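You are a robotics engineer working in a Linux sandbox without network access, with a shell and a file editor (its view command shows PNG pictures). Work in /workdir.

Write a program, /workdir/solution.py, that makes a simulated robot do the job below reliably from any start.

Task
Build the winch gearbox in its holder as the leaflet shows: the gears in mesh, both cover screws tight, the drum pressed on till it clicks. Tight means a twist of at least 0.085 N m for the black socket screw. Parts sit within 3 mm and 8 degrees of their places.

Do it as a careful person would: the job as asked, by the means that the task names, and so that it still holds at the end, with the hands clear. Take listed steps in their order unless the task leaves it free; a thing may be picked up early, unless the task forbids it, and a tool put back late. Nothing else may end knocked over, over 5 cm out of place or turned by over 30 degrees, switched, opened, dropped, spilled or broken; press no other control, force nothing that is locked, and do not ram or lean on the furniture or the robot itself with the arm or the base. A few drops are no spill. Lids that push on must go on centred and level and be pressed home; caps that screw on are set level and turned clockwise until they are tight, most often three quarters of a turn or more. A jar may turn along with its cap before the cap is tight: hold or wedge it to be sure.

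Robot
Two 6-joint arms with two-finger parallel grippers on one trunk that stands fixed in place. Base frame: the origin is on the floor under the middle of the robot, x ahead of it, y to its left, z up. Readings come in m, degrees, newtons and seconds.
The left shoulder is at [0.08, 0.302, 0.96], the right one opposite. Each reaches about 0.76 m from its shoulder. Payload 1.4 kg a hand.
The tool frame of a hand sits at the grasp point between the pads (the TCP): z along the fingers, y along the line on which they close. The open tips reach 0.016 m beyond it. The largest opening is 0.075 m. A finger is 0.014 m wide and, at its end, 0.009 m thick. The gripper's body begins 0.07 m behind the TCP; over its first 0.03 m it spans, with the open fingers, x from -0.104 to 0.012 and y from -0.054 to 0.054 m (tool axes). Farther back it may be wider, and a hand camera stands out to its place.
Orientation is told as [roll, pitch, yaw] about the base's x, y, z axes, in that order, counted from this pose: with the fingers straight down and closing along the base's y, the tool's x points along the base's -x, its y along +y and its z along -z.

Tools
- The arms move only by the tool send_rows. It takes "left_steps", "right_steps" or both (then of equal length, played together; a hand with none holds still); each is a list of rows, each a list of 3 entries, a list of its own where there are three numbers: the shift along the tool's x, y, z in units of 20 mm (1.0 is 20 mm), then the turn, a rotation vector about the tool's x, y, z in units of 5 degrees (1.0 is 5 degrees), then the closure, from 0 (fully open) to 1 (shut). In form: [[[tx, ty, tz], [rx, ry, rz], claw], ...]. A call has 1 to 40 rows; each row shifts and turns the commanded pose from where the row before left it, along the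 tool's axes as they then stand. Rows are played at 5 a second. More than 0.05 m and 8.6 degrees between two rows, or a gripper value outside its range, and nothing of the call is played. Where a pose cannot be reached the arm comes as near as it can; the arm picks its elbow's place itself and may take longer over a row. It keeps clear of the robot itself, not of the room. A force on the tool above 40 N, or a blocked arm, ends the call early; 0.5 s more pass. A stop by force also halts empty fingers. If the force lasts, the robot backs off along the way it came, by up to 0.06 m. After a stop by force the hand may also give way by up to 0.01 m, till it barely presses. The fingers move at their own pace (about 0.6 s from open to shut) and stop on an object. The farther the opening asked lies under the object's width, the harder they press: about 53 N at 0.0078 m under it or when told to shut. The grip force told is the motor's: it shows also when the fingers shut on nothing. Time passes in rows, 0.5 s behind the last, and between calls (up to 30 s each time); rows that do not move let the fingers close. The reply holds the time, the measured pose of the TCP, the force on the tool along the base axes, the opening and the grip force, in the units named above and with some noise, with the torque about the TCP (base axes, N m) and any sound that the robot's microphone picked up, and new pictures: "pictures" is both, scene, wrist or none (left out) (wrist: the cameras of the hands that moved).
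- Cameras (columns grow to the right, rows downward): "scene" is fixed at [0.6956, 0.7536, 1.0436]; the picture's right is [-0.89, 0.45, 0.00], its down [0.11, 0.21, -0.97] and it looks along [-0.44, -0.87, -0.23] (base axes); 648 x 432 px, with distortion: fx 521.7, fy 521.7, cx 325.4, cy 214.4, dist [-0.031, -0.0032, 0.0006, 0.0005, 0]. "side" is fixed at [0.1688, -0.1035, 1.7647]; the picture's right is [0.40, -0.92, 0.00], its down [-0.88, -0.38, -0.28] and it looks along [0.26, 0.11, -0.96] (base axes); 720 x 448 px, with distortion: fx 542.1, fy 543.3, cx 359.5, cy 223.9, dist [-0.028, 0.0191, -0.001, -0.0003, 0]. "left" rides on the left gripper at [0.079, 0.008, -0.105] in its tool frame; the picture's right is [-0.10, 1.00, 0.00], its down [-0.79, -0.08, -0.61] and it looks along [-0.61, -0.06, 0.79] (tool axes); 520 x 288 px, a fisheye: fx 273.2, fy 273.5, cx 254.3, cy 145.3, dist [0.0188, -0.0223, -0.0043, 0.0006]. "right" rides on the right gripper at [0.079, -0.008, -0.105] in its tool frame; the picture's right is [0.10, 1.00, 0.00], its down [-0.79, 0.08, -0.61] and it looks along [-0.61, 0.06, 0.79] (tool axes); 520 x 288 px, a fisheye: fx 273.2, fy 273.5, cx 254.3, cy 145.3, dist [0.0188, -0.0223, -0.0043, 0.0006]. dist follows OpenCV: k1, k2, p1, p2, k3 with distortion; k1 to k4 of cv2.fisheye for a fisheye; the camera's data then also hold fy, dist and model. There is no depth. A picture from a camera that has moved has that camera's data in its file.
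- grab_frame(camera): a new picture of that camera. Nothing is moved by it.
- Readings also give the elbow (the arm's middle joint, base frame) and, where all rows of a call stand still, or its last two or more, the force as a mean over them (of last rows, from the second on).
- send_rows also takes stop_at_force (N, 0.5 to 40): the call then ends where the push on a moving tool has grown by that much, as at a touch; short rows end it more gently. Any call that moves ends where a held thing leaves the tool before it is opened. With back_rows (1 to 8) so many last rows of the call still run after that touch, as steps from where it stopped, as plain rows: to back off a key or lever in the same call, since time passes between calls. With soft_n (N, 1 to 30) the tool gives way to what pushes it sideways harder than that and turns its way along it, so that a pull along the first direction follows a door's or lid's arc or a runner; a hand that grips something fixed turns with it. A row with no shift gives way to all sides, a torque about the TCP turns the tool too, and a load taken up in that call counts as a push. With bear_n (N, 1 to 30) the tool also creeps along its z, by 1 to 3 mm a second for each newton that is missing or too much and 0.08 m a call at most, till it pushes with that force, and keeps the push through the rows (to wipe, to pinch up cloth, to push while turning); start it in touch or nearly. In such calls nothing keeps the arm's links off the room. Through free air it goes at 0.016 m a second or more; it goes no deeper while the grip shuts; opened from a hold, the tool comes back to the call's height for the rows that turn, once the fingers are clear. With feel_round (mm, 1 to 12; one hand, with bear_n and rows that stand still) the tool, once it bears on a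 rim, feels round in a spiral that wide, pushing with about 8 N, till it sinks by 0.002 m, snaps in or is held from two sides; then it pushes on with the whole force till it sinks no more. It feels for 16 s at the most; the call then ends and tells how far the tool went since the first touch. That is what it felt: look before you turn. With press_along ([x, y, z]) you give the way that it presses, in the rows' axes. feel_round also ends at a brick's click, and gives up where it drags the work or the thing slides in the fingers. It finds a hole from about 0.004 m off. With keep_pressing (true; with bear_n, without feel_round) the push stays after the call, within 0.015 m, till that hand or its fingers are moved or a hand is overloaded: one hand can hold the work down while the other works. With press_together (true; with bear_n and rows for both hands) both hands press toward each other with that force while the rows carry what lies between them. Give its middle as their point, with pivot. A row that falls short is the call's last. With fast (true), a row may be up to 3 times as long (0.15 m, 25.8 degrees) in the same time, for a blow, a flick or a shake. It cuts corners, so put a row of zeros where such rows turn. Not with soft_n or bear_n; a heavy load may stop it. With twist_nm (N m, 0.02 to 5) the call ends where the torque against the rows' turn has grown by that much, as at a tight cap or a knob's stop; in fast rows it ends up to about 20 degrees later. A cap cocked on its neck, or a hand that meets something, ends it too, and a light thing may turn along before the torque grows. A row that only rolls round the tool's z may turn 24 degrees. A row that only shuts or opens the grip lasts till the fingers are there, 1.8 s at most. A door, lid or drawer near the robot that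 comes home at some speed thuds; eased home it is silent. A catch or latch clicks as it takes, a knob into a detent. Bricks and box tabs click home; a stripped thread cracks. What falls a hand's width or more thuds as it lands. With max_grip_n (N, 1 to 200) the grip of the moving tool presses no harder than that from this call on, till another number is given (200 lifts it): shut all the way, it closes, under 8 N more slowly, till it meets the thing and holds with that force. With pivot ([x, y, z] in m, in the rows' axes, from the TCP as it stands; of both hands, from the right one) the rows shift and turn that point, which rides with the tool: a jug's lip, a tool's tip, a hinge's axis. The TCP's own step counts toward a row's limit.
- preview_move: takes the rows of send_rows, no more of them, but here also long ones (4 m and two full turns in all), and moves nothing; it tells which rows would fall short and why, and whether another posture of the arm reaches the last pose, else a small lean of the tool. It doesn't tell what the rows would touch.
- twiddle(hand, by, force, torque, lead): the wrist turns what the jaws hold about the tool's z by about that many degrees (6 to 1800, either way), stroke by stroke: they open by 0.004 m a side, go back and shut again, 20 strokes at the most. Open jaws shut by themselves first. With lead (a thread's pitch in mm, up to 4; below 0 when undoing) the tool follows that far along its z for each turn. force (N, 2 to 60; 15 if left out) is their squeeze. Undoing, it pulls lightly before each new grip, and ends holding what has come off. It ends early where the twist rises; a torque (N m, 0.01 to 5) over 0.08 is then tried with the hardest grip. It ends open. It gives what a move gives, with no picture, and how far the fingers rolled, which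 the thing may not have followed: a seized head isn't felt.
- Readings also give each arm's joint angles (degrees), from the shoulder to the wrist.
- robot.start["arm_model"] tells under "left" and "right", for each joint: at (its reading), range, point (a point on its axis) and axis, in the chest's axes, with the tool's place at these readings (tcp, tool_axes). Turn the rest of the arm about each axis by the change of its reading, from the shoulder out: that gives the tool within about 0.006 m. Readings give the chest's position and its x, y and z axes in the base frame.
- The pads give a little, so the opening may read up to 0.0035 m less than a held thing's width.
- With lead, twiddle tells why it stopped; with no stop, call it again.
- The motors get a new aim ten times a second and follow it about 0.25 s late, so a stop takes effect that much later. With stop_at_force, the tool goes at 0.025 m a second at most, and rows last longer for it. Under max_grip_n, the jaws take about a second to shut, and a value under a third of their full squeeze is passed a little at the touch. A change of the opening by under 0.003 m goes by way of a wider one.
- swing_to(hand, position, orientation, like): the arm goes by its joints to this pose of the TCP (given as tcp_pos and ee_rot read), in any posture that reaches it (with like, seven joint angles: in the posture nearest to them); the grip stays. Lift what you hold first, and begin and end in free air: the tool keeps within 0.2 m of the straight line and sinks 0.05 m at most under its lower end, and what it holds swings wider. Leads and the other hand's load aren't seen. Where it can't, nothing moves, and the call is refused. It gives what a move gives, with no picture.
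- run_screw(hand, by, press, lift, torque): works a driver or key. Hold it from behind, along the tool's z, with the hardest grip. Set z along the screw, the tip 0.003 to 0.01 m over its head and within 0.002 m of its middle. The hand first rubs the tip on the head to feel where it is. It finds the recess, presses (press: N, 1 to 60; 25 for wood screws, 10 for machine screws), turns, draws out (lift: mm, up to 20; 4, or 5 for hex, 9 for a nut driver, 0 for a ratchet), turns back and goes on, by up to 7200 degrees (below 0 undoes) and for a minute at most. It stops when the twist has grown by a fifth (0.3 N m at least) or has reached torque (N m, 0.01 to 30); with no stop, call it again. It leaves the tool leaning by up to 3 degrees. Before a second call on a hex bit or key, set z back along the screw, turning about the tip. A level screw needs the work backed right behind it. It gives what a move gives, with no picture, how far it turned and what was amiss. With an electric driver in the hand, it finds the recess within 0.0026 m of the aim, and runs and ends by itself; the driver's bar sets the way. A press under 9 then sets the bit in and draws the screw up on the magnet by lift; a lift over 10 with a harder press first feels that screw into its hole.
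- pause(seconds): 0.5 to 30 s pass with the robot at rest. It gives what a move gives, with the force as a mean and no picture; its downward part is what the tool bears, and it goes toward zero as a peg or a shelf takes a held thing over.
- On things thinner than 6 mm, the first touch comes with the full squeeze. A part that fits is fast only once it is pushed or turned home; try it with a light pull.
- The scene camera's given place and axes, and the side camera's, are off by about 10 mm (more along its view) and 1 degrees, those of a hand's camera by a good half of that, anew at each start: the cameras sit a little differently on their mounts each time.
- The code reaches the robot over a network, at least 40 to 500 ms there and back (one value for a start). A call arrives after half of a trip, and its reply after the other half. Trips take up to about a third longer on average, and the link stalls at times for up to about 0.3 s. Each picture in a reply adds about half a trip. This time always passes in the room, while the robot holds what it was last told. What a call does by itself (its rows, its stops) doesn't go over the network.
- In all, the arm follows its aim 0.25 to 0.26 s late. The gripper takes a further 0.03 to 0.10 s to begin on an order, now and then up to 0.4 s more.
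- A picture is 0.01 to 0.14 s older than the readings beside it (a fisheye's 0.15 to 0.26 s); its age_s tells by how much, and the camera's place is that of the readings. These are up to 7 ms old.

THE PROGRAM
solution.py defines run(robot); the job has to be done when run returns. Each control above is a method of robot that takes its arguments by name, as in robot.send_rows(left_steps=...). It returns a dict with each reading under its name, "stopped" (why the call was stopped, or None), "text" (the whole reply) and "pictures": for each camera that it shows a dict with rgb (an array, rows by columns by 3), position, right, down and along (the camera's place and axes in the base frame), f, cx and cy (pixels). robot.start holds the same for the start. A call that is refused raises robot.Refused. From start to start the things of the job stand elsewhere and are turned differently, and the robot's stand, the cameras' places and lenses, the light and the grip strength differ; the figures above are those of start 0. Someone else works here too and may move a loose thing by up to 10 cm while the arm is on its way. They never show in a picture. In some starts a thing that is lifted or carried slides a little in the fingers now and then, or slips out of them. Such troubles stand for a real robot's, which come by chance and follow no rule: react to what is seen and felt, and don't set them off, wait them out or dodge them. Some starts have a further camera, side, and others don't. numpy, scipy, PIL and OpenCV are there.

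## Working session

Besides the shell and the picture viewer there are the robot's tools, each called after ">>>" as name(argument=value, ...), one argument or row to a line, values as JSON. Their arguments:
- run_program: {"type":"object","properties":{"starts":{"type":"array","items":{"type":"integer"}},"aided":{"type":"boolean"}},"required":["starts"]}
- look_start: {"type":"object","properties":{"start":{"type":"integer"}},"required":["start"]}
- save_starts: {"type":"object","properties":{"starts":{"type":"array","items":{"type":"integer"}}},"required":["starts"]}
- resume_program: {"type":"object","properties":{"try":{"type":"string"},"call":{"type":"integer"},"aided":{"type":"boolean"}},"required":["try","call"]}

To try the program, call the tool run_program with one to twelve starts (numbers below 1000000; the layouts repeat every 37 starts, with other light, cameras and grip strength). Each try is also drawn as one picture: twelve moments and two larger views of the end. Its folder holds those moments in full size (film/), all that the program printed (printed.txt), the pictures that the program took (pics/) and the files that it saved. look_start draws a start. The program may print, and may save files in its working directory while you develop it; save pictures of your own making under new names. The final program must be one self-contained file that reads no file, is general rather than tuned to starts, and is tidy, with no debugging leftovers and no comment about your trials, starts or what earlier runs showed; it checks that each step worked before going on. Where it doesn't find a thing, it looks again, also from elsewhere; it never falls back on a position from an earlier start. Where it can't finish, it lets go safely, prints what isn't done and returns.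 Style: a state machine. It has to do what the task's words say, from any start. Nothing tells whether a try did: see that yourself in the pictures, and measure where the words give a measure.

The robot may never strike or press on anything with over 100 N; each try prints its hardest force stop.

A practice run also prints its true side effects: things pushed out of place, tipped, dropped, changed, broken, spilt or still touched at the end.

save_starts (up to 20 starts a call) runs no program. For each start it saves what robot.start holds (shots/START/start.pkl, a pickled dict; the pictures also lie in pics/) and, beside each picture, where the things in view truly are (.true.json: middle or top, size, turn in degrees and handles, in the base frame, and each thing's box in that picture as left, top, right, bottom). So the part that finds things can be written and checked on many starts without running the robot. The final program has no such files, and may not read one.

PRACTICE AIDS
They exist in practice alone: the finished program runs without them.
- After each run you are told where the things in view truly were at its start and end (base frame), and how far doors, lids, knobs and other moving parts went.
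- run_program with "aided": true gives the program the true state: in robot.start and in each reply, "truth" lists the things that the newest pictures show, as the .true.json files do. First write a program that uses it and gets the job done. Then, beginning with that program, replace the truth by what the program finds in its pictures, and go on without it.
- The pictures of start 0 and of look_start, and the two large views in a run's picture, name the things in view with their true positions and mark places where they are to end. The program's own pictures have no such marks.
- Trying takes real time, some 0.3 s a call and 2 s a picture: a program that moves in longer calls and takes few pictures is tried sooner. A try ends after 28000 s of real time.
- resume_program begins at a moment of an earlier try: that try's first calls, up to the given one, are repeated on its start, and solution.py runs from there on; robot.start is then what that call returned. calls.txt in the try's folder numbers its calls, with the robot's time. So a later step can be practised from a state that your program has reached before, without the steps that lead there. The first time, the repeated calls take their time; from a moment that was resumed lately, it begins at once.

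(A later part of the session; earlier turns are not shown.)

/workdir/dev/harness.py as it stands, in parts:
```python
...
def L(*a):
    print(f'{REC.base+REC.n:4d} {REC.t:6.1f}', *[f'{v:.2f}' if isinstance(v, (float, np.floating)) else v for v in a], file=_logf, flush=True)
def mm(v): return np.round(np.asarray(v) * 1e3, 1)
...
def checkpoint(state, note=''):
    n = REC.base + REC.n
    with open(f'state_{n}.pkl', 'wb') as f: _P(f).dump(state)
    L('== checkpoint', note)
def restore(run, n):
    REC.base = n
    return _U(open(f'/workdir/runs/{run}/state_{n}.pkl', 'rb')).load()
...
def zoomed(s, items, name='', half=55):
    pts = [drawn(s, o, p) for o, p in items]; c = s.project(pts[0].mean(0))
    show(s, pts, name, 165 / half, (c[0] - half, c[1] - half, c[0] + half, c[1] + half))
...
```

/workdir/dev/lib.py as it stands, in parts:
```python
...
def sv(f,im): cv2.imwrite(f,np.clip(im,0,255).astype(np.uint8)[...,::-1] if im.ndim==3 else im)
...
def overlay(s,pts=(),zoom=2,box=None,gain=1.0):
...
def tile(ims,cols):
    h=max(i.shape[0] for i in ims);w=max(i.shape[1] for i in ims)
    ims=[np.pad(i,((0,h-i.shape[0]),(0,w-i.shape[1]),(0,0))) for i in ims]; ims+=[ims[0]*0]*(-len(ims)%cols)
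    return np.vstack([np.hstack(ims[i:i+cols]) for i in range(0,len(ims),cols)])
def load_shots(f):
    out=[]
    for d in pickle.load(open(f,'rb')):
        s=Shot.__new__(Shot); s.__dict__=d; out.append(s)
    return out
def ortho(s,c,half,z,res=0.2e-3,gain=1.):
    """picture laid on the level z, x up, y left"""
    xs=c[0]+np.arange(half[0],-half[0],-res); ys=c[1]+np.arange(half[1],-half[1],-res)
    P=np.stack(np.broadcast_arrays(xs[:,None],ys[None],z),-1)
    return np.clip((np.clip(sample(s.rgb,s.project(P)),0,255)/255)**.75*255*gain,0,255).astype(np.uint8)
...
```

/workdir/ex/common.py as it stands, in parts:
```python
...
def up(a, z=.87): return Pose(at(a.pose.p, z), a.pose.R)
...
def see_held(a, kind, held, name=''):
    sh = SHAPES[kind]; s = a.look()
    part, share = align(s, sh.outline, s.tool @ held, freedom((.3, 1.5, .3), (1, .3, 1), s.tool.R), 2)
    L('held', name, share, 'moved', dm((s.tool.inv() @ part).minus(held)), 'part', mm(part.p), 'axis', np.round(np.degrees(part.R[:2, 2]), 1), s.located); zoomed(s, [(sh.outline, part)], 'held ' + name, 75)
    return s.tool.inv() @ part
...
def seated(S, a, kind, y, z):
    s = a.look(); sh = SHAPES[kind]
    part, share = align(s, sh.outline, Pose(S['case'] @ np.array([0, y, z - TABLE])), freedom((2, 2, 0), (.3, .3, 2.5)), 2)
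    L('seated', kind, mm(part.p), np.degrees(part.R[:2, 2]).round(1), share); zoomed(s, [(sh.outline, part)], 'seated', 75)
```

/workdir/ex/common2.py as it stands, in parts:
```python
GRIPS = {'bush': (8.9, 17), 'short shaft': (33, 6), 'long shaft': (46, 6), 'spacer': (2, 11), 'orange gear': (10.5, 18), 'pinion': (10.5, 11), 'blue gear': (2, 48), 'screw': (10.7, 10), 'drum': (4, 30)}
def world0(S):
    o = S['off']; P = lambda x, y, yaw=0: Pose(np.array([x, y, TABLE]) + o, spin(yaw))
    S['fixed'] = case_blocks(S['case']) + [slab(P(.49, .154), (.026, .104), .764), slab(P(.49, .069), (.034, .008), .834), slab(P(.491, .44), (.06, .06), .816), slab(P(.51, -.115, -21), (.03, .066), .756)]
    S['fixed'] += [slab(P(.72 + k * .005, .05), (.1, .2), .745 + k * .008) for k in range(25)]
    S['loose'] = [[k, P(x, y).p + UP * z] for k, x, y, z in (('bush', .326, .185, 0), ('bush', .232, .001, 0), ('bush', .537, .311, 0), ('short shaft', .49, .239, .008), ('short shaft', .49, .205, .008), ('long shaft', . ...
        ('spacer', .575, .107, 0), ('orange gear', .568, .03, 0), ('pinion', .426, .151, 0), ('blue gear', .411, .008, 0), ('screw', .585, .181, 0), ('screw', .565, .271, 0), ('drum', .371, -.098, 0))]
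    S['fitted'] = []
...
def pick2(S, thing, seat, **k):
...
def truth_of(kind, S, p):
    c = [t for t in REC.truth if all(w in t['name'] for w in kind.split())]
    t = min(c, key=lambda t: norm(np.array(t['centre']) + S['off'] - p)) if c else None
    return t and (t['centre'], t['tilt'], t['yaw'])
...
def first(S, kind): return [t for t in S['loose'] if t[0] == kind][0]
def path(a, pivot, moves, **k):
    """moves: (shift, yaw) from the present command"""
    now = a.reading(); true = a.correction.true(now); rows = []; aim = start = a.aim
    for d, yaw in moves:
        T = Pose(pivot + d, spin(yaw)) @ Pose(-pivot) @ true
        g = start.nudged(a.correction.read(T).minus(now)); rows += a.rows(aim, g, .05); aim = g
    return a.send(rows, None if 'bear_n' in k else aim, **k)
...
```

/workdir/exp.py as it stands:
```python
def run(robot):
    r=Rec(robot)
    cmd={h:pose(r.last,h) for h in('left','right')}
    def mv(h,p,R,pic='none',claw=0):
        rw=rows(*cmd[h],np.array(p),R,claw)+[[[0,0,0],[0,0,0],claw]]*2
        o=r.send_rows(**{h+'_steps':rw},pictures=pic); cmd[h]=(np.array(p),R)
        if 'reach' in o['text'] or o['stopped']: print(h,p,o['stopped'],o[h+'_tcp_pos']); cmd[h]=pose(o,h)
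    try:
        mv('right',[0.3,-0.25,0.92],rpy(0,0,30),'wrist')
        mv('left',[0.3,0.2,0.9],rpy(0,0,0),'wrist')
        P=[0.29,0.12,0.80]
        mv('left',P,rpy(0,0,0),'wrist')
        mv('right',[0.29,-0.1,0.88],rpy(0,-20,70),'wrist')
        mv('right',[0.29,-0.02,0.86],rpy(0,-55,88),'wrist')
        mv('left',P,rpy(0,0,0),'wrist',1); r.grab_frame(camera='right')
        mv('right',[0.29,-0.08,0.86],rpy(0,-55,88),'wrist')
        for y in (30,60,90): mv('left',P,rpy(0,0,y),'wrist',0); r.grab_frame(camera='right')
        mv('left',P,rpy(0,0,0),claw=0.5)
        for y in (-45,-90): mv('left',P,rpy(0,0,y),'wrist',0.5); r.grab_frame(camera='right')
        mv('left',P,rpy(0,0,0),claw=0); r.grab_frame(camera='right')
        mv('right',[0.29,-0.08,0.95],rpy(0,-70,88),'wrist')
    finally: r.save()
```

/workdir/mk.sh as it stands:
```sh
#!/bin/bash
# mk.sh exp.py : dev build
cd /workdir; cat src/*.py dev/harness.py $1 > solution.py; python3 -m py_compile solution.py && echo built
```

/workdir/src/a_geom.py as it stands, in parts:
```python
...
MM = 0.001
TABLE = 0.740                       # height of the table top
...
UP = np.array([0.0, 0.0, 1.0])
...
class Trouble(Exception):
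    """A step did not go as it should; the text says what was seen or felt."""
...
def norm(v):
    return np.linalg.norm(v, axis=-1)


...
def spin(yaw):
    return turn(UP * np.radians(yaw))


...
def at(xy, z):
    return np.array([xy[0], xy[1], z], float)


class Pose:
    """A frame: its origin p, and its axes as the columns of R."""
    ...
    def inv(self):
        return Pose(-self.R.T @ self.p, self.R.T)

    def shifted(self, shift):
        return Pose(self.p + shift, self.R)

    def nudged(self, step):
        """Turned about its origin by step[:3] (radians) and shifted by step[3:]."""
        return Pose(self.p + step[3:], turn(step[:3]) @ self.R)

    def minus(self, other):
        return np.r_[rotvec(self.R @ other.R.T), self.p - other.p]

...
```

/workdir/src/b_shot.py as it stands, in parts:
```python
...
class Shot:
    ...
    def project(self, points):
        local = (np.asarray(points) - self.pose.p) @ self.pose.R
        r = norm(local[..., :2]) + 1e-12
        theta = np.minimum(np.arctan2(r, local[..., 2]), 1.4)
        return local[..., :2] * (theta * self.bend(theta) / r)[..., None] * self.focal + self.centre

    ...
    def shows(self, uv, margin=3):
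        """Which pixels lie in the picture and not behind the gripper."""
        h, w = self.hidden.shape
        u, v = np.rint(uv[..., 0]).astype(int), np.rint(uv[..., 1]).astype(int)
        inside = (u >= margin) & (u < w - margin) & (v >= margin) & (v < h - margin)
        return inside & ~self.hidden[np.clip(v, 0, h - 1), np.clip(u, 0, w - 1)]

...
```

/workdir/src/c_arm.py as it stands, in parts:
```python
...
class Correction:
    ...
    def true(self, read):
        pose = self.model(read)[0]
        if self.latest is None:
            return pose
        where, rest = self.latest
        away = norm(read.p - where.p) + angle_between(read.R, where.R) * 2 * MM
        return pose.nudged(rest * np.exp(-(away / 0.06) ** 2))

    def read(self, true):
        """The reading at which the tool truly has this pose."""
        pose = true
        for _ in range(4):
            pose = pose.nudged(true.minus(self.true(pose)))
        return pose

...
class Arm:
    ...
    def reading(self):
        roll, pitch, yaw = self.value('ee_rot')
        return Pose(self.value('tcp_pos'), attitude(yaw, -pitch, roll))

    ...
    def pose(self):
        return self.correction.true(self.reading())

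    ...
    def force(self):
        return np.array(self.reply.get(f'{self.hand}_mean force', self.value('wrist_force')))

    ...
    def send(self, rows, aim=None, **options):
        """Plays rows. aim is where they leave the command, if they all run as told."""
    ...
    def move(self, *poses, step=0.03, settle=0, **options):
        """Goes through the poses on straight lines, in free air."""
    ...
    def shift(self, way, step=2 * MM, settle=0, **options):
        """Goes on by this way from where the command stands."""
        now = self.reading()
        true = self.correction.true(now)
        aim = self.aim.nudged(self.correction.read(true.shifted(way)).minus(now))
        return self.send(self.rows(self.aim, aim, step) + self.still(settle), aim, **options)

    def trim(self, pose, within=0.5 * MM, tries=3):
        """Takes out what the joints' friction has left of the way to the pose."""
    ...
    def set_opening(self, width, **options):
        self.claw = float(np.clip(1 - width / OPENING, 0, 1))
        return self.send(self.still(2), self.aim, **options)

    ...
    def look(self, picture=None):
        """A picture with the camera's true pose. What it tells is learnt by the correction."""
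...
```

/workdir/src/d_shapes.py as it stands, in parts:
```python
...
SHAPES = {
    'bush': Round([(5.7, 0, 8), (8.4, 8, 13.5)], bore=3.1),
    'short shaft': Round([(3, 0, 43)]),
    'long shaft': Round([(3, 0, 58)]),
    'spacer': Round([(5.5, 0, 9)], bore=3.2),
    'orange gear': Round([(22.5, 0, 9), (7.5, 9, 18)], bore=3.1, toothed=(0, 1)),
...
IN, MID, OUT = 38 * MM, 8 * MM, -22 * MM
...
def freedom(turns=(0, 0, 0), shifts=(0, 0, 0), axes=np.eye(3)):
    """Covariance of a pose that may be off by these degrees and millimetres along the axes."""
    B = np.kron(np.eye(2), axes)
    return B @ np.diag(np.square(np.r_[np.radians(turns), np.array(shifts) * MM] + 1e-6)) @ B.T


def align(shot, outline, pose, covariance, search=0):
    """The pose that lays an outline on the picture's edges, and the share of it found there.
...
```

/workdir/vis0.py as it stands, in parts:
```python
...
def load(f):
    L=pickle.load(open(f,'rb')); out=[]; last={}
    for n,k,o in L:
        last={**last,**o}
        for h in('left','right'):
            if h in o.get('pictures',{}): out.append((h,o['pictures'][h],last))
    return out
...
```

View /tmp/m.png

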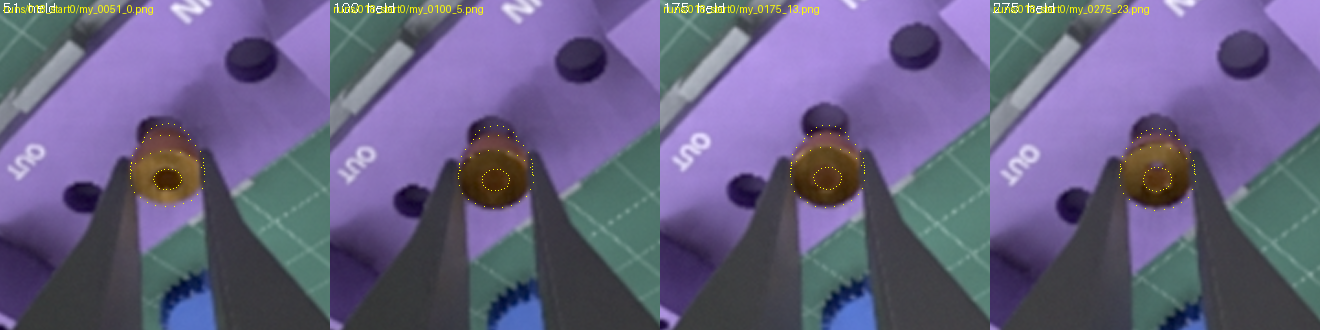

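```bash
cd /workdir
cat lay.py; python3 - <<'EOF'
import json
T=json.load(open('/workdir/shots/0/pics/000_side.true.json')) if __import__('os').path.exists('/workdir/shots/0/pics/000_side.true.json') else None
print(type(T))
for t in (T['things'] if isinstance(T,dict) else T): print({k:v for k,v in t.items() if k!='box'})
EOF
cat dev/meas.py; ls v | head -30
```

```text
import json,glob,pickle,numpy as np
def things(s):
    out=[]
    for f in glob.glob(f'shots/{s}/pics/*.true.json'):
        for t in json.load(open(f))['things']:
            if not any(o['name']==t['name'] and o['centre']==t['centre'] for o in out): out.append(t)
    return out
if __name__=='__main__':
    from collections import defaultdict
    D=defaultdict(list)
    for s in range(37):
        T=things(s)
        d=pickle.load(open(f'shots/{s}/start.pkl','rb'))
        print(s,len(T),list(d['pictures']),d['left_tcp_pos'],d['right_tcp_pos'],d['chest position'],d['left_ee_rot'])
        for t in T: D[t['name']].append(t['centre']+[t.get('yaw',0),t.get('tilt',0)]+t.get('size',[0,0,0])+t.get('foot_top_z',[0,0]))
    np.set_printoptions(precision=3,suppress=True,linewidth=200)
    for k,v in D.items():
        v=np.array(v); print(k,len(v)); print('   ',v.min(0)); print('   ',v.max(0))
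<class 'dict'>
{'name': 'bronze bush', 'centre': [0.326, 0.185, 0.747], 'size': [0.017, 0.017, 0.014], 'yaw': 90.0, 'tilt': 0, 'foot_top_z': [0.74, 0.753]}
{'name': 'short steel shaft', 'centre': [0.49, 0.239, 0.769], 'size': [0.006, 0.006, 0.043], 'yaw': -90.0, 'tilt': 0, 'foot_top_z': [0.748, 0.791]}
{'name': 'bronze bush', 'centre': [0.232, 0.001, 0.747], 'size': [0.017, 0.017, 0.014], 'yaw': -10.0, 'tilt': 0, 'foot_top_z': [0.74, 0.753]}
{'name': 'short steel shaft', 'centre': [0.49, 0.205, 0.769], 'size': [0.006, 0.006, 0.043], 'yaw': -90.0, 'tilt': 0, 'foot_top_z': [0.748, 0.791]}
{'name': 'bronze bush', 'centre': [0.537, 0.311, 0.747], 'size': [0.017, 0.017, 0.014], 'yaw': 48.0, 'tilt': 0, 'foot_top_z': [0.74, 0.753]}
{'name': 'long steel shaft', 'centre': [0.49, 0.171, 0.777], 'size': [0.006, 0.006, 0.058], 'yaw': -90.0, 'tilt': 0, 'foot_top_z': [0.748, 0.806]}
{'name': 'black spacer', 'centre': [0.575, 0.107, 0.744], 'size': [0.011, 0.011, 0.009], 'yaw': 117.0, 'tilt': 0, 'foot_top_z': [0.74, 0.749]}
{'name': 'orange double gear', 'centre': [0.568, 0.03, 0.749], 'size': [0.047, 0.048, 0.018], 'yaw': 2.0, 'tilt': 0, 'foot_top_z': [0.74, 0.758]}
{'name': 'white pinion', 'centre': [0.426, 0.151, 0.749], 'size': [0.018, 0.017, 0.018], 'yaw': -76.0, 'tilt': 0, 'foot_top_z': [0.74, 0.758]}
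{'name': 'blue output gear', 'centre': [0.411, 0.008, 0.744], 'size': [0.047, 0.048, 0.009], 'yaw': -174.0, 'tilt': 0, 'foot_top_z': [0.74, 0.749]}
{'name': 'clear gearbox cover', 'centre': [0.51, -0.115, 0.753], 'size': [0.132, 0.054, 0.006], 'yaw': -111.0, 'tilt': 0, 'foot_top_z': [0.75, 0.756]}
{'name': 'black socket screw', 'centre': [0.585, 0.181, 0.748], 'size': [0.01, 0.01, 0.016], 'yaw': -102.0, 'tilt': 0, 'foot_top_z': [0.74, 0.756]}
{'name': 'black socket screw', 'centre': [0.565, 0.271, 0.748], 'size': [0.01, 0.01, 0.016], 'yaw': -16.0, 'tilt': 0, 'foot_top_z': [0.74, 0.756]}
{'name': 'red winch drum', 'centre': [0.371, -0.098, 0.751], 'size': [0.03, 0.03, 0.022], 'yaw': -134.0, 'tilt': 0, 'foot_top_z': [0.74, 0.762]}
{'name': 'address label', 'centre': [0.446, 0.44, 0.815], 'size': [0.05, 0.076, 0.0], 'yaw': -90.0, 'tilt': 0, 'foot_top_z': [0.815, 0.816]}
{'name': 'label feeder', 'centre': [0.491, 0.44, 0.777], 'size': [0.12, 0.118, 0.075], 'yaw': -90.0, 'tilt': 0, 'foot_top_z': [0.74, 0.815]}
from dev.lib import *
def ring(c,r,n=24,a0=0,a1=360):
    a=np.radians(np.linspace(a0,a1,n,endpoint=(a1-a0)<360)); return np.array(c)+r*np.c_[np.cos(a),np.sin(a),0*a],np.c_[-np.sin(a),np.cos(a),0*a]
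def seg(a,b,n=10):
    a,b=np.array(a,float),np.array(b,float); t=np.linspace(.1,.9,n)[:,None]; return a+(b-a)*t,np.tile(unit(b-a),(n,1))
def cat(L): return np.concatenate([l[0] for l in L]),np.concatenate([l[1] for l in L])
def fit(model,P,shots,sig,reaches=(6,4,3,2,2,1.5,1.5),verbose=True):
    keys=list(P); x0=np.array([P[k] for k in keys],float); x=x0.copy(); S=np.diag([1/sig.get(k,3.)**2 for k in keys])
    for reach in reaches:
        H=S.copy(); g=-S@(x-x0); res=[]
        for s in shots:
            f=lambda x:model(dict(zip(keys,x)),s)
            p,t=f(x); uv,n=s.across(p,t); off,st=s.edges(uv,n,reach)
            J=np.array([((s.project(f(x+np.eye(len(x))[k]*1e-3)[0])-uv)*n).sum(1)/1e-3 for k in range(len(x))]).T
            w=s.shows(uv)*np.clip(st/10,0,1)**2/(1+(off*3/reach)**2)**2*4
            H+=(J.T*w)@J; g+=J.T@(w*off); res.append(np.sqrt((w*off**2).sum()/w.sum()))
        x=x+np.linalg.solve(H,g)
    if verbose: print({k:(round(float(a),2),round(float(b),2)) for k,a,b in zip(keys,x,np.sqrt(np.diag(np.linalg.inv(H))))},np.round(res,2))
    return dict(zip(keys,x))
def crop(s,pts,zoom=4,m=10,gain=1.,show=True):
    uv=s.project(pts); lo,hi=uv.min(0)-m,uv.max(0)+m
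    return overlay(s,[(pts,(255,255,0))] if show else [],zoom,(*lo,*hi),gain)
def turned(cyls,rings,c,eye,n=24):
    """cyls (r,z0,z1) in mm about c (m)"""
    e=(eye-c)/MM; L=[]; az=np.arctan2(e[1],e[0])
    for r,z0,z1 in cyls:
        L+= [ring([0,0,z0],r,n),ring([0,0,z1],r,n)]
        for sg in (-1,1):
            a=az+sg*np.arccos(r/norm(e[:2])); L.append(seg([r*np.cos(a),r*np.sin(a),z0],[r*np.cos(a),r*np.sin(a),z1],5))
    L+=[ring([0,0,z],r,n) for r,z in rings]
    p,t=cat(L); d=e-p; vis=np.ones(len(p),bool)
    for r,z0,z1 in cyls:
        t0,t1=np.maximum((z0+.05-p[:,2])/d[:,2],0),(z1-.05-p[:,2])/d[:,2]
        ts=np.clip(-(p[:,:2]*d[:,:2]).sum(1)/(d[:,:2]**2).sum(1),t0,t1)
        vis&=~((t1>t0)&(norm(p[:,:2]+ts[:,None]*d[:,:2])<r-.1))
    return c+p*MM,t,vis
def fit_turned(f,P,shots,sig={},**k):
    vis={id(s):turned(*f(P),np.array([P['x'],P['y'],740])*MM,s.pose.p)[2] for s in shots}
    def model(P,s):
        p,t,_=turned(*f(P),np.array([P['x'],P['y'],740])*MM,s.pose.p); return p[vis[id(s)]],t[vis[id(s)]]
    P=fit(model,P,shots,sig,**k)
    return P,[crop(s,model(P,s)[0],260/(np.ptp(s.project(model(P,s)[0]),axis=0).max()+12),6,1.3) for s in shots]
S0.pkl
a.png
b.png
c.png
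```

```bash
cd /workdir && cat > /tmp/t.py <<'EOF'
exec(open('/workdir/dev/lib.py').read())
S=load_shots('/workdir/v/S0.pkl')
c=np.array([.5,-.105,.756])
good=[]
for s in S:
    uv=s.project(c)
    if s.shows(uv[None])[0] and norm(s.pose.p-c)<.3: good.append(s); print(s.name,s.hand,s.pose.p,uv,s.located)
ims=[overlay(s,zoom=1.4) for s in good[:2]]
sv('/tmp/m.png',tile(ims,2))
EOF
python3 /tmp/t.py
```

```text
005:35 right [ 0.2411 -0.1571  0.8482] [204.2801 176.6668] True
005:38 right [ 0.2937 -0.0703  0.844 ] [ 78.1831 122.9342] True
005:40 right [ 0.3883 -0.1134  0.87  ] [295.8969  98.6486] True
005:41 right [ 0.3876 -0.113   0.9166] [292.4969  55.684 ] True
```

View /tmp/m.png

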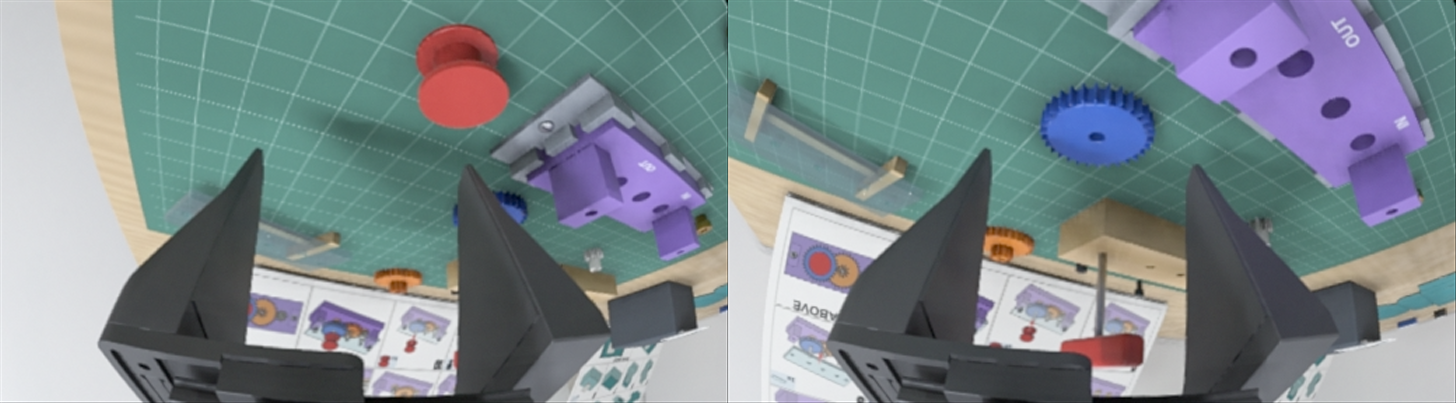

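```bash
cd /workdir && cat > /tmp/t.py <<'EOF'
exec(open('/workdir/dev/lib.py').read())
S=load_shots('/workdir/v/S0.pkl')
ims=[]
for s in S:
    if s.name in('005:40','005:41'):
        ims.append(ortho(s,np.array([.52,-.105]),(.06,.085),.756,res=.25e-3,gain=1.1))
sv('/tmp/m.png',tile(ims,2))
EOF
python3 /tmp/t.py
```

```text
(no output)
```

View /tmp/m.png

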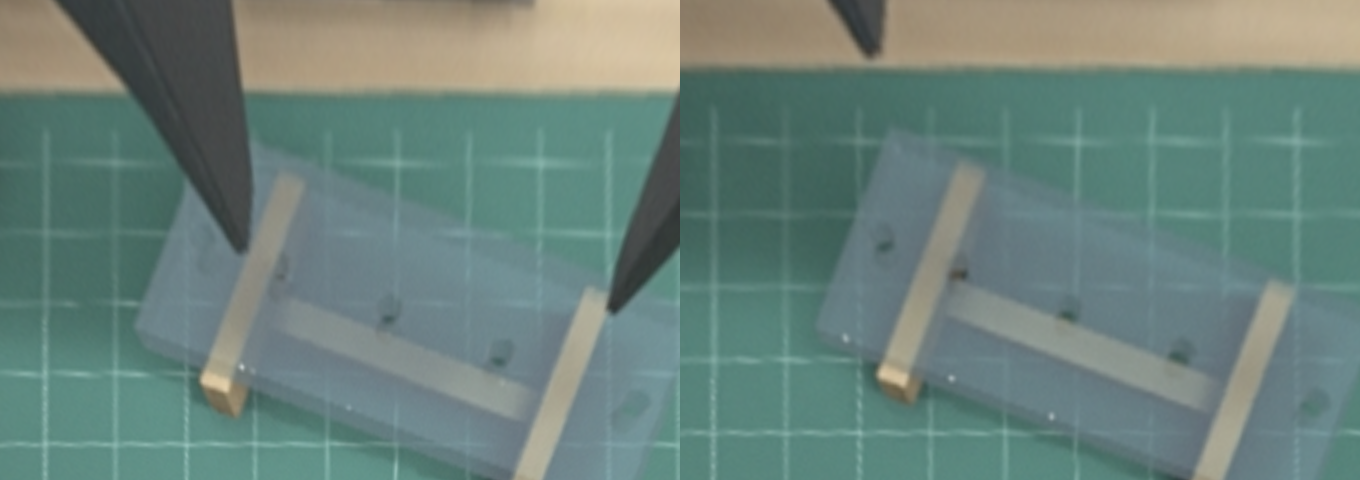

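```bash
cd /workdir && cat > ex/common3.py <<'EOF'
GRIPS['bush'] = (7.5, 17)
def route(a, held, poses, **k):
    rows = []; aim = a.aim
    for p in poses:
        g = a.correction.read(p @ held.inv()).nudged(a.bias); rows += a.rows(aim, g, .05); aim = g
    return a.send(rows, aim, **k)
def poise(a, held, pose):
    g = pose @ held.inv(); a.move(g.shifted(UP * .002), g, step=.004); a.trim(g, .4 * MM, 3)
    a.bias = a.aim.minus(a.reading())
def sounds(r): return [l for l in r['text'].split('\n') if not any(k in l for k in ('left_', 'right_', 'chest', 't: ', 'joints allow'))]
def shaft_top(S, s, y):
    kind = 'long shaft' if y == OUT else 'short shaft'; sh = SHAPES[kind]
    p, share = align(s, sh.outline, Pose(S['case'] @ np.array([0, y, .0075])), freedom((1.5, 1.5, 0), (.4, .4, 0)), 2)
    top = p @ np.array([0, 0, sh.height]); L('shaft top', mm(top - S['case'] @ np.array([0, y, 0])), share); zoomed(s, [(sh.outline, p)], 'shaft', 75)
    return top
def see_case(S, s):
    S['case'], sh = align(s, case_outline, S['case'], freedom((0, 0, .5), (.7, .7, 0))); L('case', mm(S['case'].p), sh)
def work_in(S, a, kind, held, entry, R, deep=4.5, twist=14, press=2.7):
    for k in range(4):
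        G = lambda z, y=0: Pose(entry + UP * z * MM, spin(y) @ R)
        st = lambda r: L('   ', mm((a.pose @ held).p - entry), np.round(a.force), truth_of(kind, S, entry), *sounds(r))
        poise(a, held, G(1.8))
        st(route(a, held, [G(z) for z in (0, -press / 2, -press)]))
        for j in range(2):
            st(route(a, held, [G(-press - (i + 1) / 8 * (1.3 if j == 0 else .8) - 1.3 * j, y * twist) for i, y in enumerate((.5, 1, .5, 0, -.5, -1, -.5, 0))]))
            if (a.pose @ held).p[2] - entry[2] < -(press + 1.3 * j) * MM - .2 * MM: return True
        a.shift(UP * .009, step=.003); L('again')
def fit2(S, thing, y, entry, seat, **k):
    kind = thing[0]; P = lambda z: S['case'] @ np.array([0, y, z * MM - TABLE])
    a, held, yaw = pick2(S, thing, P(seat), **k)
    tool = Pose([0, 0, 0], held.R.T); R = spin(yaw - tool.yaw); g = Pose(P(entry + (6 if entry < 780 else 14)), R) @ held.inv()
    a.move(up(a), Pose(at(g.p, max(.87, g.p[2])), g.R), g); held = see_held(a, kind, held); s = a.look(); see_case(S, s)
    E = shaft_top(S, s, y) if entry > 780 else P(entry)
    S['held'] = (a, held, E, R); checkpoint(S, 'hover ' + kind)
    finish(S, kind, y, seat)
def finish(S, kind, y, seat):
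    a, held, E, R = S['held']; P = lambda z: S['case'] @ np.array([0, y, z * MM - TABLE])
    st = lambda n, r: L('  ', n, mm((a.pose @ held).p - P(seat)), a.force, truth_of(kind, S, P(seat)), *sounds(r))
    if not work_in(S, a, kind, held, E, R): raise Trouble('not in')
    r = a.shift((P(seat) - (a.pose @ held).p) * [.5, .5, 1] - UP * .003, step=2 * MM, stop_at_force=7); st('down', r)
    if (a.pose @ held).p[2] > seat * MM + .003:
        a.bias = a.aim.minus(a.reading()); now = (a.pose @ held).p; tw = 20 if kind == 'pinion' else 8
        st('mesh', route(a, held, [Pose(now - UP * (1 + i / 4) * MM, spin(t * tw) @ R) for i, t in enumerate((.33, .66, 1, .66, .33, 0, -.33, -.66, -1, -.66, -.33, 0))]))
        r = a.shift(-UP * ((a.pose @ held).p[2] - seat * MM + .003), step=1.5 * MM, stop_at_force=7); st('down', r)
    held = see_held(a, kind, held, 'down')
    r = a.set_opening(GRIPS[kind][1] * MM + .006); a.shift(UP * .03, step=.008); seated(S, a, kind, y, seat * MM); st('end', r)
    S['fitted'].append([kind, P(seat)]); checkpoint(S, kind)
STEPS = (('bush', IN, 756, 748), ('bush', MID, 756, 748), ('bush', OUT, 756, 748), ('short shaft', IN, 761.5, 747.5), ('short shaft', MID, 761.5, 747.5), ('long shaft', OUT, 761.5, 747.5), ('spacer', OUT, 805.5, 761.5),
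         ('orange gear', MID, 790.5, 761.5), ('pinion', IN, 790.5, 761.5), ('blue gear', OUT, 805.5, 770.5))
EOF
cat > ex/e12.py <<'EOF'
def dev_main(robot):
    S = restore('011_start0', 14); world0(S)
    for kind, y, entry, seat in STEPS: fit2(S, first(S, kind), y, entry, seat)
EOF
./mk.sh "ex/common.py ex/common2.py ex/common3.py ex/e12.py"
```

```text
built
```

>>> resume_program(
  try="runs/011_start0",
  call=14,
  aided=true,
)

```text
start 0: the program ran to its end; ended at 33 s after 0 calls; force stops 0; side effects: none; picture: runs/019_start0/film.png
truly, at the start (base frame, m): bronze bush middle [0.326, 0.185, 0.747], turned 90.0 degrees; short steel shaft middle [0.49, 0.239, 0.769], turned -90.0 degrees; bronze bush middle [0.232, 0.001, 0.747], turned -10.0 degrees; short steel shaft middle [0.49, 0.205, 0.769], turned -90.0 degrees; bronze bush middle [0.537, 0.311, 0.747], turned 48.0 degrees; long steel shaft middle [0.49, 0.171, 0.777], turned -90.0 degrees; black spacer middle [0.575, 0.107, 0.744], turned 117.0 degrees; orange double gear middle [0.568, 0.03, 0.749], turned 2.0 degrees; white pinion middle [0.426, 0.151, 0.749], turned -76.0 degrees; blue output gear middle [0.411, 0.008, 0.744], turned -174.0 degrees; clear gearbox cover middle [0.51, -0.115, 0.753], turned -111.0 degrees; black socket screw middle [0.585, 0.181, 0.748], turned -102.0 degrees; black socket screw middle [0.565, 0.271, 0.748], turned -16.0 degrees; red winch drum middle [0.371, -0.098, 0.751], turned -134.0 degrees; address label middle [0.446, 0.44, 0.815], turned -90.0 degrees; label feeder middle [0.491, 0.44, 0.777], turned -90.0 degrees
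truly, at the end (base frame, m): bronze bush middle [0.326, 0.185, 0.747], turned 90.0 degrees; short steel shaft middle [0.49, 0.239, 0.769], turned -90.0 degrees; bronze bush middle [0.232, 0.001, 0.747], turned -10.0 degrees; short steel shaft middle [0.49, 0.205, 0.769], turned -90.0 degrees; bronze bush middle [0.537, 0.311, 0.747], turned 48.0 degrees; long steel shaft middle [0.49, 0.171, 0.777], turned -90.0 degrees; black spacer middle [0.575, 0.107, 0.744], turned 117.0 degrees; orange double gear middle [0.568, 0.03, 0.749], turned 2.0 degrees; white pinion middle [0.426, 0.151, 0.749], turned -76.0 degrees; blue output gear middle [0.411, 0.008, 0.744], turned -174.0 degrees; clear gearbox cover middle [0.51, -0.115, 0.753], turned -111.0 degrees; black socket screw middle [0.585, 0.181, 0.748], turned -102.0 degrees; black socket screw middle [0.565, 0.271, 0.748], turned -16.0 degrees; red winch drum middle [0.371, -0.098, 0.751], turned -134.0 degrees; address label middle [0.446, 0.44, 0.815], turned -90.0 degrees; label feeder middle [0.491, 0.44, 0.777], turned -90.0 degrees
                               ~~~~^^^^^^^^^^^^^^^^^^^^^^^^^^^^^^^^^^^
  File "solution.py", line 1054, in fit2
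    a, held, yaw = pick2(S, thing, P(seat), **k)
                   ~~~~~^^^^^^^^^^^^^^^^^^^^^^^^
  File "solution.py", line 973, in pick2
    h, tilt, pyaw, yaw = plan(S, thing, seat, **k); a = S['arms'][h]; kind = thing[0]; sh = SHAPES[kind]; low, dia = GRIPS[kind]
                         ~~~~^^^^^^^^^^^^^^^^^^^^^
  File "solution.py", line 969, in plan
    L('plan', kind, min(best)); return min(best)[1:5]
                    ~~~^^^^^^
ValueError: min() iterable argument is empty
```

```bash
cd /workdir && sed -i 's/a, held, yaw = pick2(S, thing, P(seat), \*\*k)\n    tool/XX/' ex/common3.py && python3 - <<'EOF'
s=open('/workdir/ex/common3.py').read()
s=s.replace("a, held, yaw = pick2(S, thing, P(seat), **k)","a, held, yaw = pick2(S, thing, P(seat + 1.5 * (kind == 'bush')), **k)")
open('/workdir/ex/common3.py','w').write(s)
EOF
./mk.sh "ex/common.py ex/common2.py ex/common3.py ex/e12.py"
```

```text
built
```

>>> resume_program(
  try="runs/011_start0",
  call=14,
  aided=true,
)

```text
start 0: the program ran to its end; ended at 239 s after 124 calls; force stops 0; side effects: gb shaft1 is still touched; picture: runs/020_start0/film.png
truly, at the start (base frame, m): bronze bush middle [0.326, 0.185, 0.747], turned 90.0 degrees; short steel shaft middle [0.49, 0.239, 0.769], turned -90.0 degrees; bronze bush middle [0.232, 0.001, 0.747], turned -10.0 degrees; short steel shaft middle [0.49, 0.205, 0.769], turned -90.0 degrees; bronze bush middle [0.537, 0.311, 0.747], turned 48.0 degrees; long steel shaft middle [0.49, 0.171, 0.777], turned -90.0 degrees; black spacer middle [0.575, 0.107, 0.744], turned 117.0 degrees; orange double gear middle [0.568, 0.03, 0.749], turned 2.0 degrees; white pinion middle [0.426, 0.151, 0.749], turned -76.0 degrees; blue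 output gear middle [0.411, 0.008, 0.744], turned -174.0 degrees; clear gearbox cover middle [0.51, -0.115, 0.753], turned -111.0 degrees; black socket screw middle [0.585, 0.181, 0.748], turned -102.0 degrees; black socket screw middle [0.565, 0.271, 0.748], turned -16.0 degrees; red winch drum middle [0.371, -0.098, 0.751], turned -134.0 degrees; address label middle [0.446, 0.44, 0.815], turned -90.0 degrees; label feeder middle [0.491, 0.44, 0.777], turned -90.0 degrees
truly, at the end (base frame, m): bronze bush middle [0.33, 0.088, 0.755], turned 6.0 degrees; short steel shaft middle [0.33, 0.089, 0.787], turned -169.0 degrees; bronze bush middle [0.331, 0.059, 0.755], turned -21.0 degrees; short steel shaft middle [0.49, 0.205, 0.769], turned -90.0 degrees; bronze bush middle [0.331, 0.029, 0.755], turned -47.0 degrees; long steel shaft middle [0.49, 0.171, 0.777], turned -90.0 degrees; black spacer middle [0.575, 0.107, 0.744], turned 117.0 degrees; orange double gear middle [0.568, 0.03, 0.749], turned 2.0 degrees; white pinion middle [0.426, 0.151, 0.749], turned -76.0 degrees; blue output gear middle [0.411, 0.008, 0.744], turned -174.0 degrees; clear gearbox cover middle [0.51, -0.115, 0.753], turned -111.0 degrees; black socket screw middle [0.585, 0.181, 0.748], turned -102.0 degrees; black socket screw middle [0.565, 0.271, 0.748], turned -16.0 degrees; red winch drum middle [0.371, -0.098, 0.751], turned -134.0 degrees; purple gearbox case middle [0.33, 0.051, 0.763], turned -90.0 degrees; red-handled hex key middle [0.49, 0.069, 0.789], turned -90.0 degrees
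cent call last):
  File "solution.py", line 871, in run
    dev_main(REC)
    ~~~~~~~~^^^^^
  File "solution.py", line 1076, in dev_main
    for kind, y, entry, seat in STEPS: fit2(S, first(S, kind), y, entry, seat)
                                       ~~~~^^^^^^^^^^^^^^^^^^^^^^^^^^^^^^^^^^^
  File "solution.py", line 1059, in fit2
    finish(S, kind, y, seat)
    ~~~~~~^^^^^^^^^^^^^^^^^^
  File "solution.py", line 1063, in finish
    if not work_in(S, a, kind, held, E, R): raise Trouble('not in')
                                            ^^^^^^^^^^^^^^^^^^^^^^^
<run_path>.Trouble: not in
```

```bash
cd /workdir && grep -v -E "held|plan|gripped| at " runs/020_start0/log.txt | cut -c1-150 | sed 's/  */ /g' | head -70
```

```text
 20 44.9 moved
 31 64.8 case [320.2 60.1 740. ] 0.67
 31 64.8 == checkpoint hover bush
 34 70.2 [ 0.2 0.3 -1.6] [ 1. -3. 7.] ([0.33, 0.089, 0.761], 0, 8.0)
 35 72.9 [ 1. 0.6 -2. ] [-1. 1. 7.] ([0.331, 0.09, 0.762], 0, 8.0)
 36 75.5 [ 1.1 0.7 -2.2] [-1. 0. 10.] ([0.331, 0.09, 0.761], 0, 8.0)
 37 77.2 again
 42 83.5 [ 0.1 -0.9 -1.5] [-0. 1. 1.] ([0.33, 0.089, 0.761], 1, 9.0)
 43 86.1 [ 0.4 -1.7 -3.6] [-2. 2. 1.] ([0.33, 0.087, 0.759], 1, 8.0)
 44 88.1 STOP stopped in row 4 (left hand): the force on the tool changed by as much as was asked; the c
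 44 88.1 down [ 0.3 -1.1 0.7] [-0.1 -0.4 2. ] ([0.33, 0.088, 0.755], 1, 8.0) stopped in row 4 (left hand): the force on the tool changed by as
 48 92.2 seated bush [320.4 98.1 749.2] [ 1.3 -0.1] 0.21
 48 92.2 end [ 1. 1.6 28.2] [ 1.5 -0.3 -2.3] ([0.331, 0.088, 0.755], 0, 9.0)
 48 92.2 == checkpoint bush
 59 109.1 case [320.6 60. 740. ] 0.68
 59 109.1 == checkpoint hover bush
 64 116.7 [ 0.3 0.3 -1.3] [ 0. -0. 2.] ([0.331, 0.059, 0.761], 1, -25.0)
 65 119.3 [ 0.6 -1.1 -3.6] [-3. 1. 0.] ([0.331, 0.058, 0.759], 1, -26.0)
 66 121.1 STOP stopped in row 4 (left hand): the force on the tool changed by as much as was asked; the c
 66 121.1 down [-0.6 -0.3 2. ] [ 0.3 -0.8 2.1] ([0.33, 0.059, 0.756], 1, -26.0) stopped in row 4 (left hand): the force on the tool changed by 
 70 125.0 seated bush [320.9 68. 747.3] [2.4 2.2] 0.69
 70 125.0 end [ 1.6 2.3 29.1] [ 2.1 -1.3 -2. ] ([0.331, 0.059, 0.755], 0, -21.0)
 70 125.0 == checkpoint bush
 82 146.4 case [320.6 60.3 740. ] 0.61
 82 146.4 == checkpoint hover bush
 87 154.0 [-0.4 0.4 -0.1] [-3. 4. 8.] ([0.33, 0.03, 0.763], 0, -47.0)
 88 156.6 [-0.3 -1.3 -3.9] [ 2. -1. -2.] ([0.33, 0.029, 0.758], 1, -47.0)
 89 158.5 STOP stopped in row 4 (left hand): the force on the tool changed by as much as was asked; the c
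 89 158.5 down [-0.1 -1. 1.3] [-1. 0.4 1.2] ([0.33, 0.029, 0.755], 1, -47.0) stopped in row 4 (left hand): the force on the tool changed by 
 93 162.4 seated bush [320.6 38.2 748.3] [0.3 0.2] 0.57
 93 162.4 end [-0.1 -0.1 29. ] [ 0.8 -0.6 -2.2] ([0.33, 0.029, 0.755], 0, -47.0)
 93 162.4 == checkpoint bush
 106 184.2 case [320.6 60.5 740. ] 0.53
 106 184.2 == checkpoint hover short shaft
 111 191.9 [ 0.1 0.7 -0.3] [-3. 2. 0.] ([0.331, 0.089, 0.784], 0, -170.0)
 112 194.5 [-0.7 -0.7 -2.3] [-2. 2. -0.] ([0.33, 0.089, 0.782], 1, -170.0)
 113 197.0 [-0.5 -0.3 -2.7] [-1. 1. 0.] ([0.33, 0.088, 0.781], 0, -170.0)
 114 198.8 again
 119 205.1 [ 1. -0.2 0.3] [ 0. -0. 1.] ([0.332, 0.089, 0.785], 0, -169.0)
 120 207.6 [-0.8 -0.4 -1.6] [-2. 1. 0.] ([0.33, 0.088, 0.782], 1, -169.0)
 121 210.2 [-0.6 -0.2 -3.5] [-1. -0. -2.] ([0.33, 0.089, 0.78], 1, -169.0)
 122 212.0 again
 127 218.5 [ 0.3 -0.8 -0.2] [0. 0. 2.] ([0.332, 0.089, 0.784], 1, -168.0)
 128 221.1 [ 1.6 -1.2 -1.1] [ 3. -1. 7.] ([0.333, 0.089, 0.783], 1, -168.0)
 129 223.8 [ 2.4 -0.4 -1. ] [ 1. -1. 5.] ([0.333, 0.088, 0.783], 1, -169.0)
 130 225.6 again
 135 231.9 [-0.6 0.4 -0.8] [ 1. -2. -0.] ([0.33, 0.09, 0.783], 0, -168.0)
 136 234.4 [-0.9 -0.2 -2.7] [ 0. -0. 0.] ([0.33, 0.089, 0.781], 1, -169.0)
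 137 237.0 [-0.9 0. -3.6] [-2. 1. 1.] ([0.33, 0.089, 0.781], 1, -169.0)
 138 238.8 again
 138 238.8 Traceback (most recent call last):
 File "solution.py", line 871, in run
 dev_main(REC)
 ~~~~~~~~^^^^^
 File "solution.py", line 1076, in dev_main
 for kind, y, entry, seat in STEPS: fit2(S, first(S, kind), y, entry, seat)
 ~~~~^^^^^^^^^^^^^^^^^^^^^^^^^^^^^^^^^^^
 File "solution.py", line 1059, in fit2
 finish(S, kind, y, seat)
 ~~~~~~^^^^^^^^^^^^^^^^^^
 File "solution.py", line 1063, in finish
 ^^^^^^^^^^^^^^^^^^^^^^^
<run_path>.Trouble: not in
```

```bash
cd /workdir && python3 - <<'EOF'
s=open('/workdir/ex/common3.py').read()
i=s.index("        for j in range(2):"); j=s.index("        a.shift(UP * .009")
s=s[:i]+'''        d = press; firm = 0
        for j in range(5):
            more = np.clip((12 - a.force[2]) / 4, 0, 2.4)
            st(route(a, held, [G(-d - more * min(1, (i + 1) / 3), y * twist) for i, y in enumerate((.5, 1, .5, 0, -.5, -1, -.5, 0))])); d += more
            if (a.pose @ held).p[2] - entry[2] < -3.2 * MM: return True
            firm += a.force[2] > 7
            if firm == 2: break
'''+s[j:]
open('/workdir/ex/common3.py','w').write(s)
EOF
cat > ex/e12.py <<'EOF'
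def dev_main(robot):
    S = restore('020_start0', 106); finish(S, 'short shaft', IN, 747.5)
    for kind, y, entry, seat in STEPS[4:]: fit2(S, first(S, kind), y, entry, seat)
EOF
./mk.sh "ex/common.py ex/common2.py ex/common3.py ex/e12.py"
```

```text
built
```

>>> resume_program(
  try="runs/020_start0",
  call=106,
  aided=true,
)

```text
start 0: the program ran to its end; ended at 453 s after 157 calls; force stops 0; side effects: none; picture: runs/021_start0/film.png
truly, at the start (base frame, m): bronze bush middle [0.326, 0.185, 0.747], turned 90.0 degrees; short steel shaft middle [0.49, 0.239, 0.769], turned -90.0 degrees; bronze bush middle [0.232, 0.001, 0.747], turned -10.0 degrees; short steel shaft middle [0.49, 0.205, 0.769], turned -90.0 degrees; bronze bush middle [0.537, 0.311, 0.747], turned 48.0 degrees; long steel shaft middle [0.49, 0.171, 0.777], turned -90.0 degrees; black spacer middle [0.575, 0.107, 0.744], turned 117.0 degrees; orange double gear middle [0.568, 0.03, 0.749], turned 2.0 degrees; white pinion middle [0.426, 0.151, 0.749], turned -76.0 degrees; blue output gear middle [0.411, 0.008, 0.744], turned -174.0 degrees; clear gearbox cover middle [0.51, -0.115, 0.753], turned -111.0 degrees; black socket screw middle [0.585, 0.181, 0.748], turned -102.0 degrees; black socket screw middle [0.565, 0.271, 0.748], turned -16.0 degrees; red winch drum middle [0.371, -0.098, 0.751], turned -134.0 degrees; address label middle [0.446, 0.44, 0.815], turned -90.0 degrees; label feeder middle [0.491, 0.44, 0.777], turned -90.0 degrees
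truly, at the end (base frame, m): bronze bush middle [0.332, 0.09, 0.76], turned 26.0 degrees; short steel shaft middle [0.337, 0.092, 0.767], turned -180.0 degrees; bronze bush middle [0.332, 0.059, 0.76], turned -23.0 degrees; short steel shaft middle [0.336, 0.062, 0.766], turned -150.0 degrees; bronze bush middle [0.33, 0.029, 0.755], turned -38.0 degrees; long steel shaft middle [0.329, 0.029, 0.777], turned -113.0 degrees; black spacer middle [0.33, 0.029, 0.766], turned 101.0 degrees; orange double gear middle [0.347, 0.081, 0.78], turned 8.0 degrees; white pinion middle [0.328, 0.093, 0.778], turned -154.0 degrees; blue output gear middle [0.329, 0.028, 0.775], turned 155.0 degrees; clear gearbox cover middle [0.51, -0.115, 0.753], turned -111.0 degrees; black socket screw middle [0.585, 0.181, 0.748], turned -102.0 degrees; black socket screw middle [0.565, 0.271, 0.748], turned -16.0 degrees; red winch drum middle [0.371, -0.098, 0.751], turned -134.0 degrees; purple gearbox case middle [0.33, 0.05, 0.763], turned -90.0 degrees; red-handled hex key middle [0.49, 0.069, 0.789], turned -90.0 degrees
```

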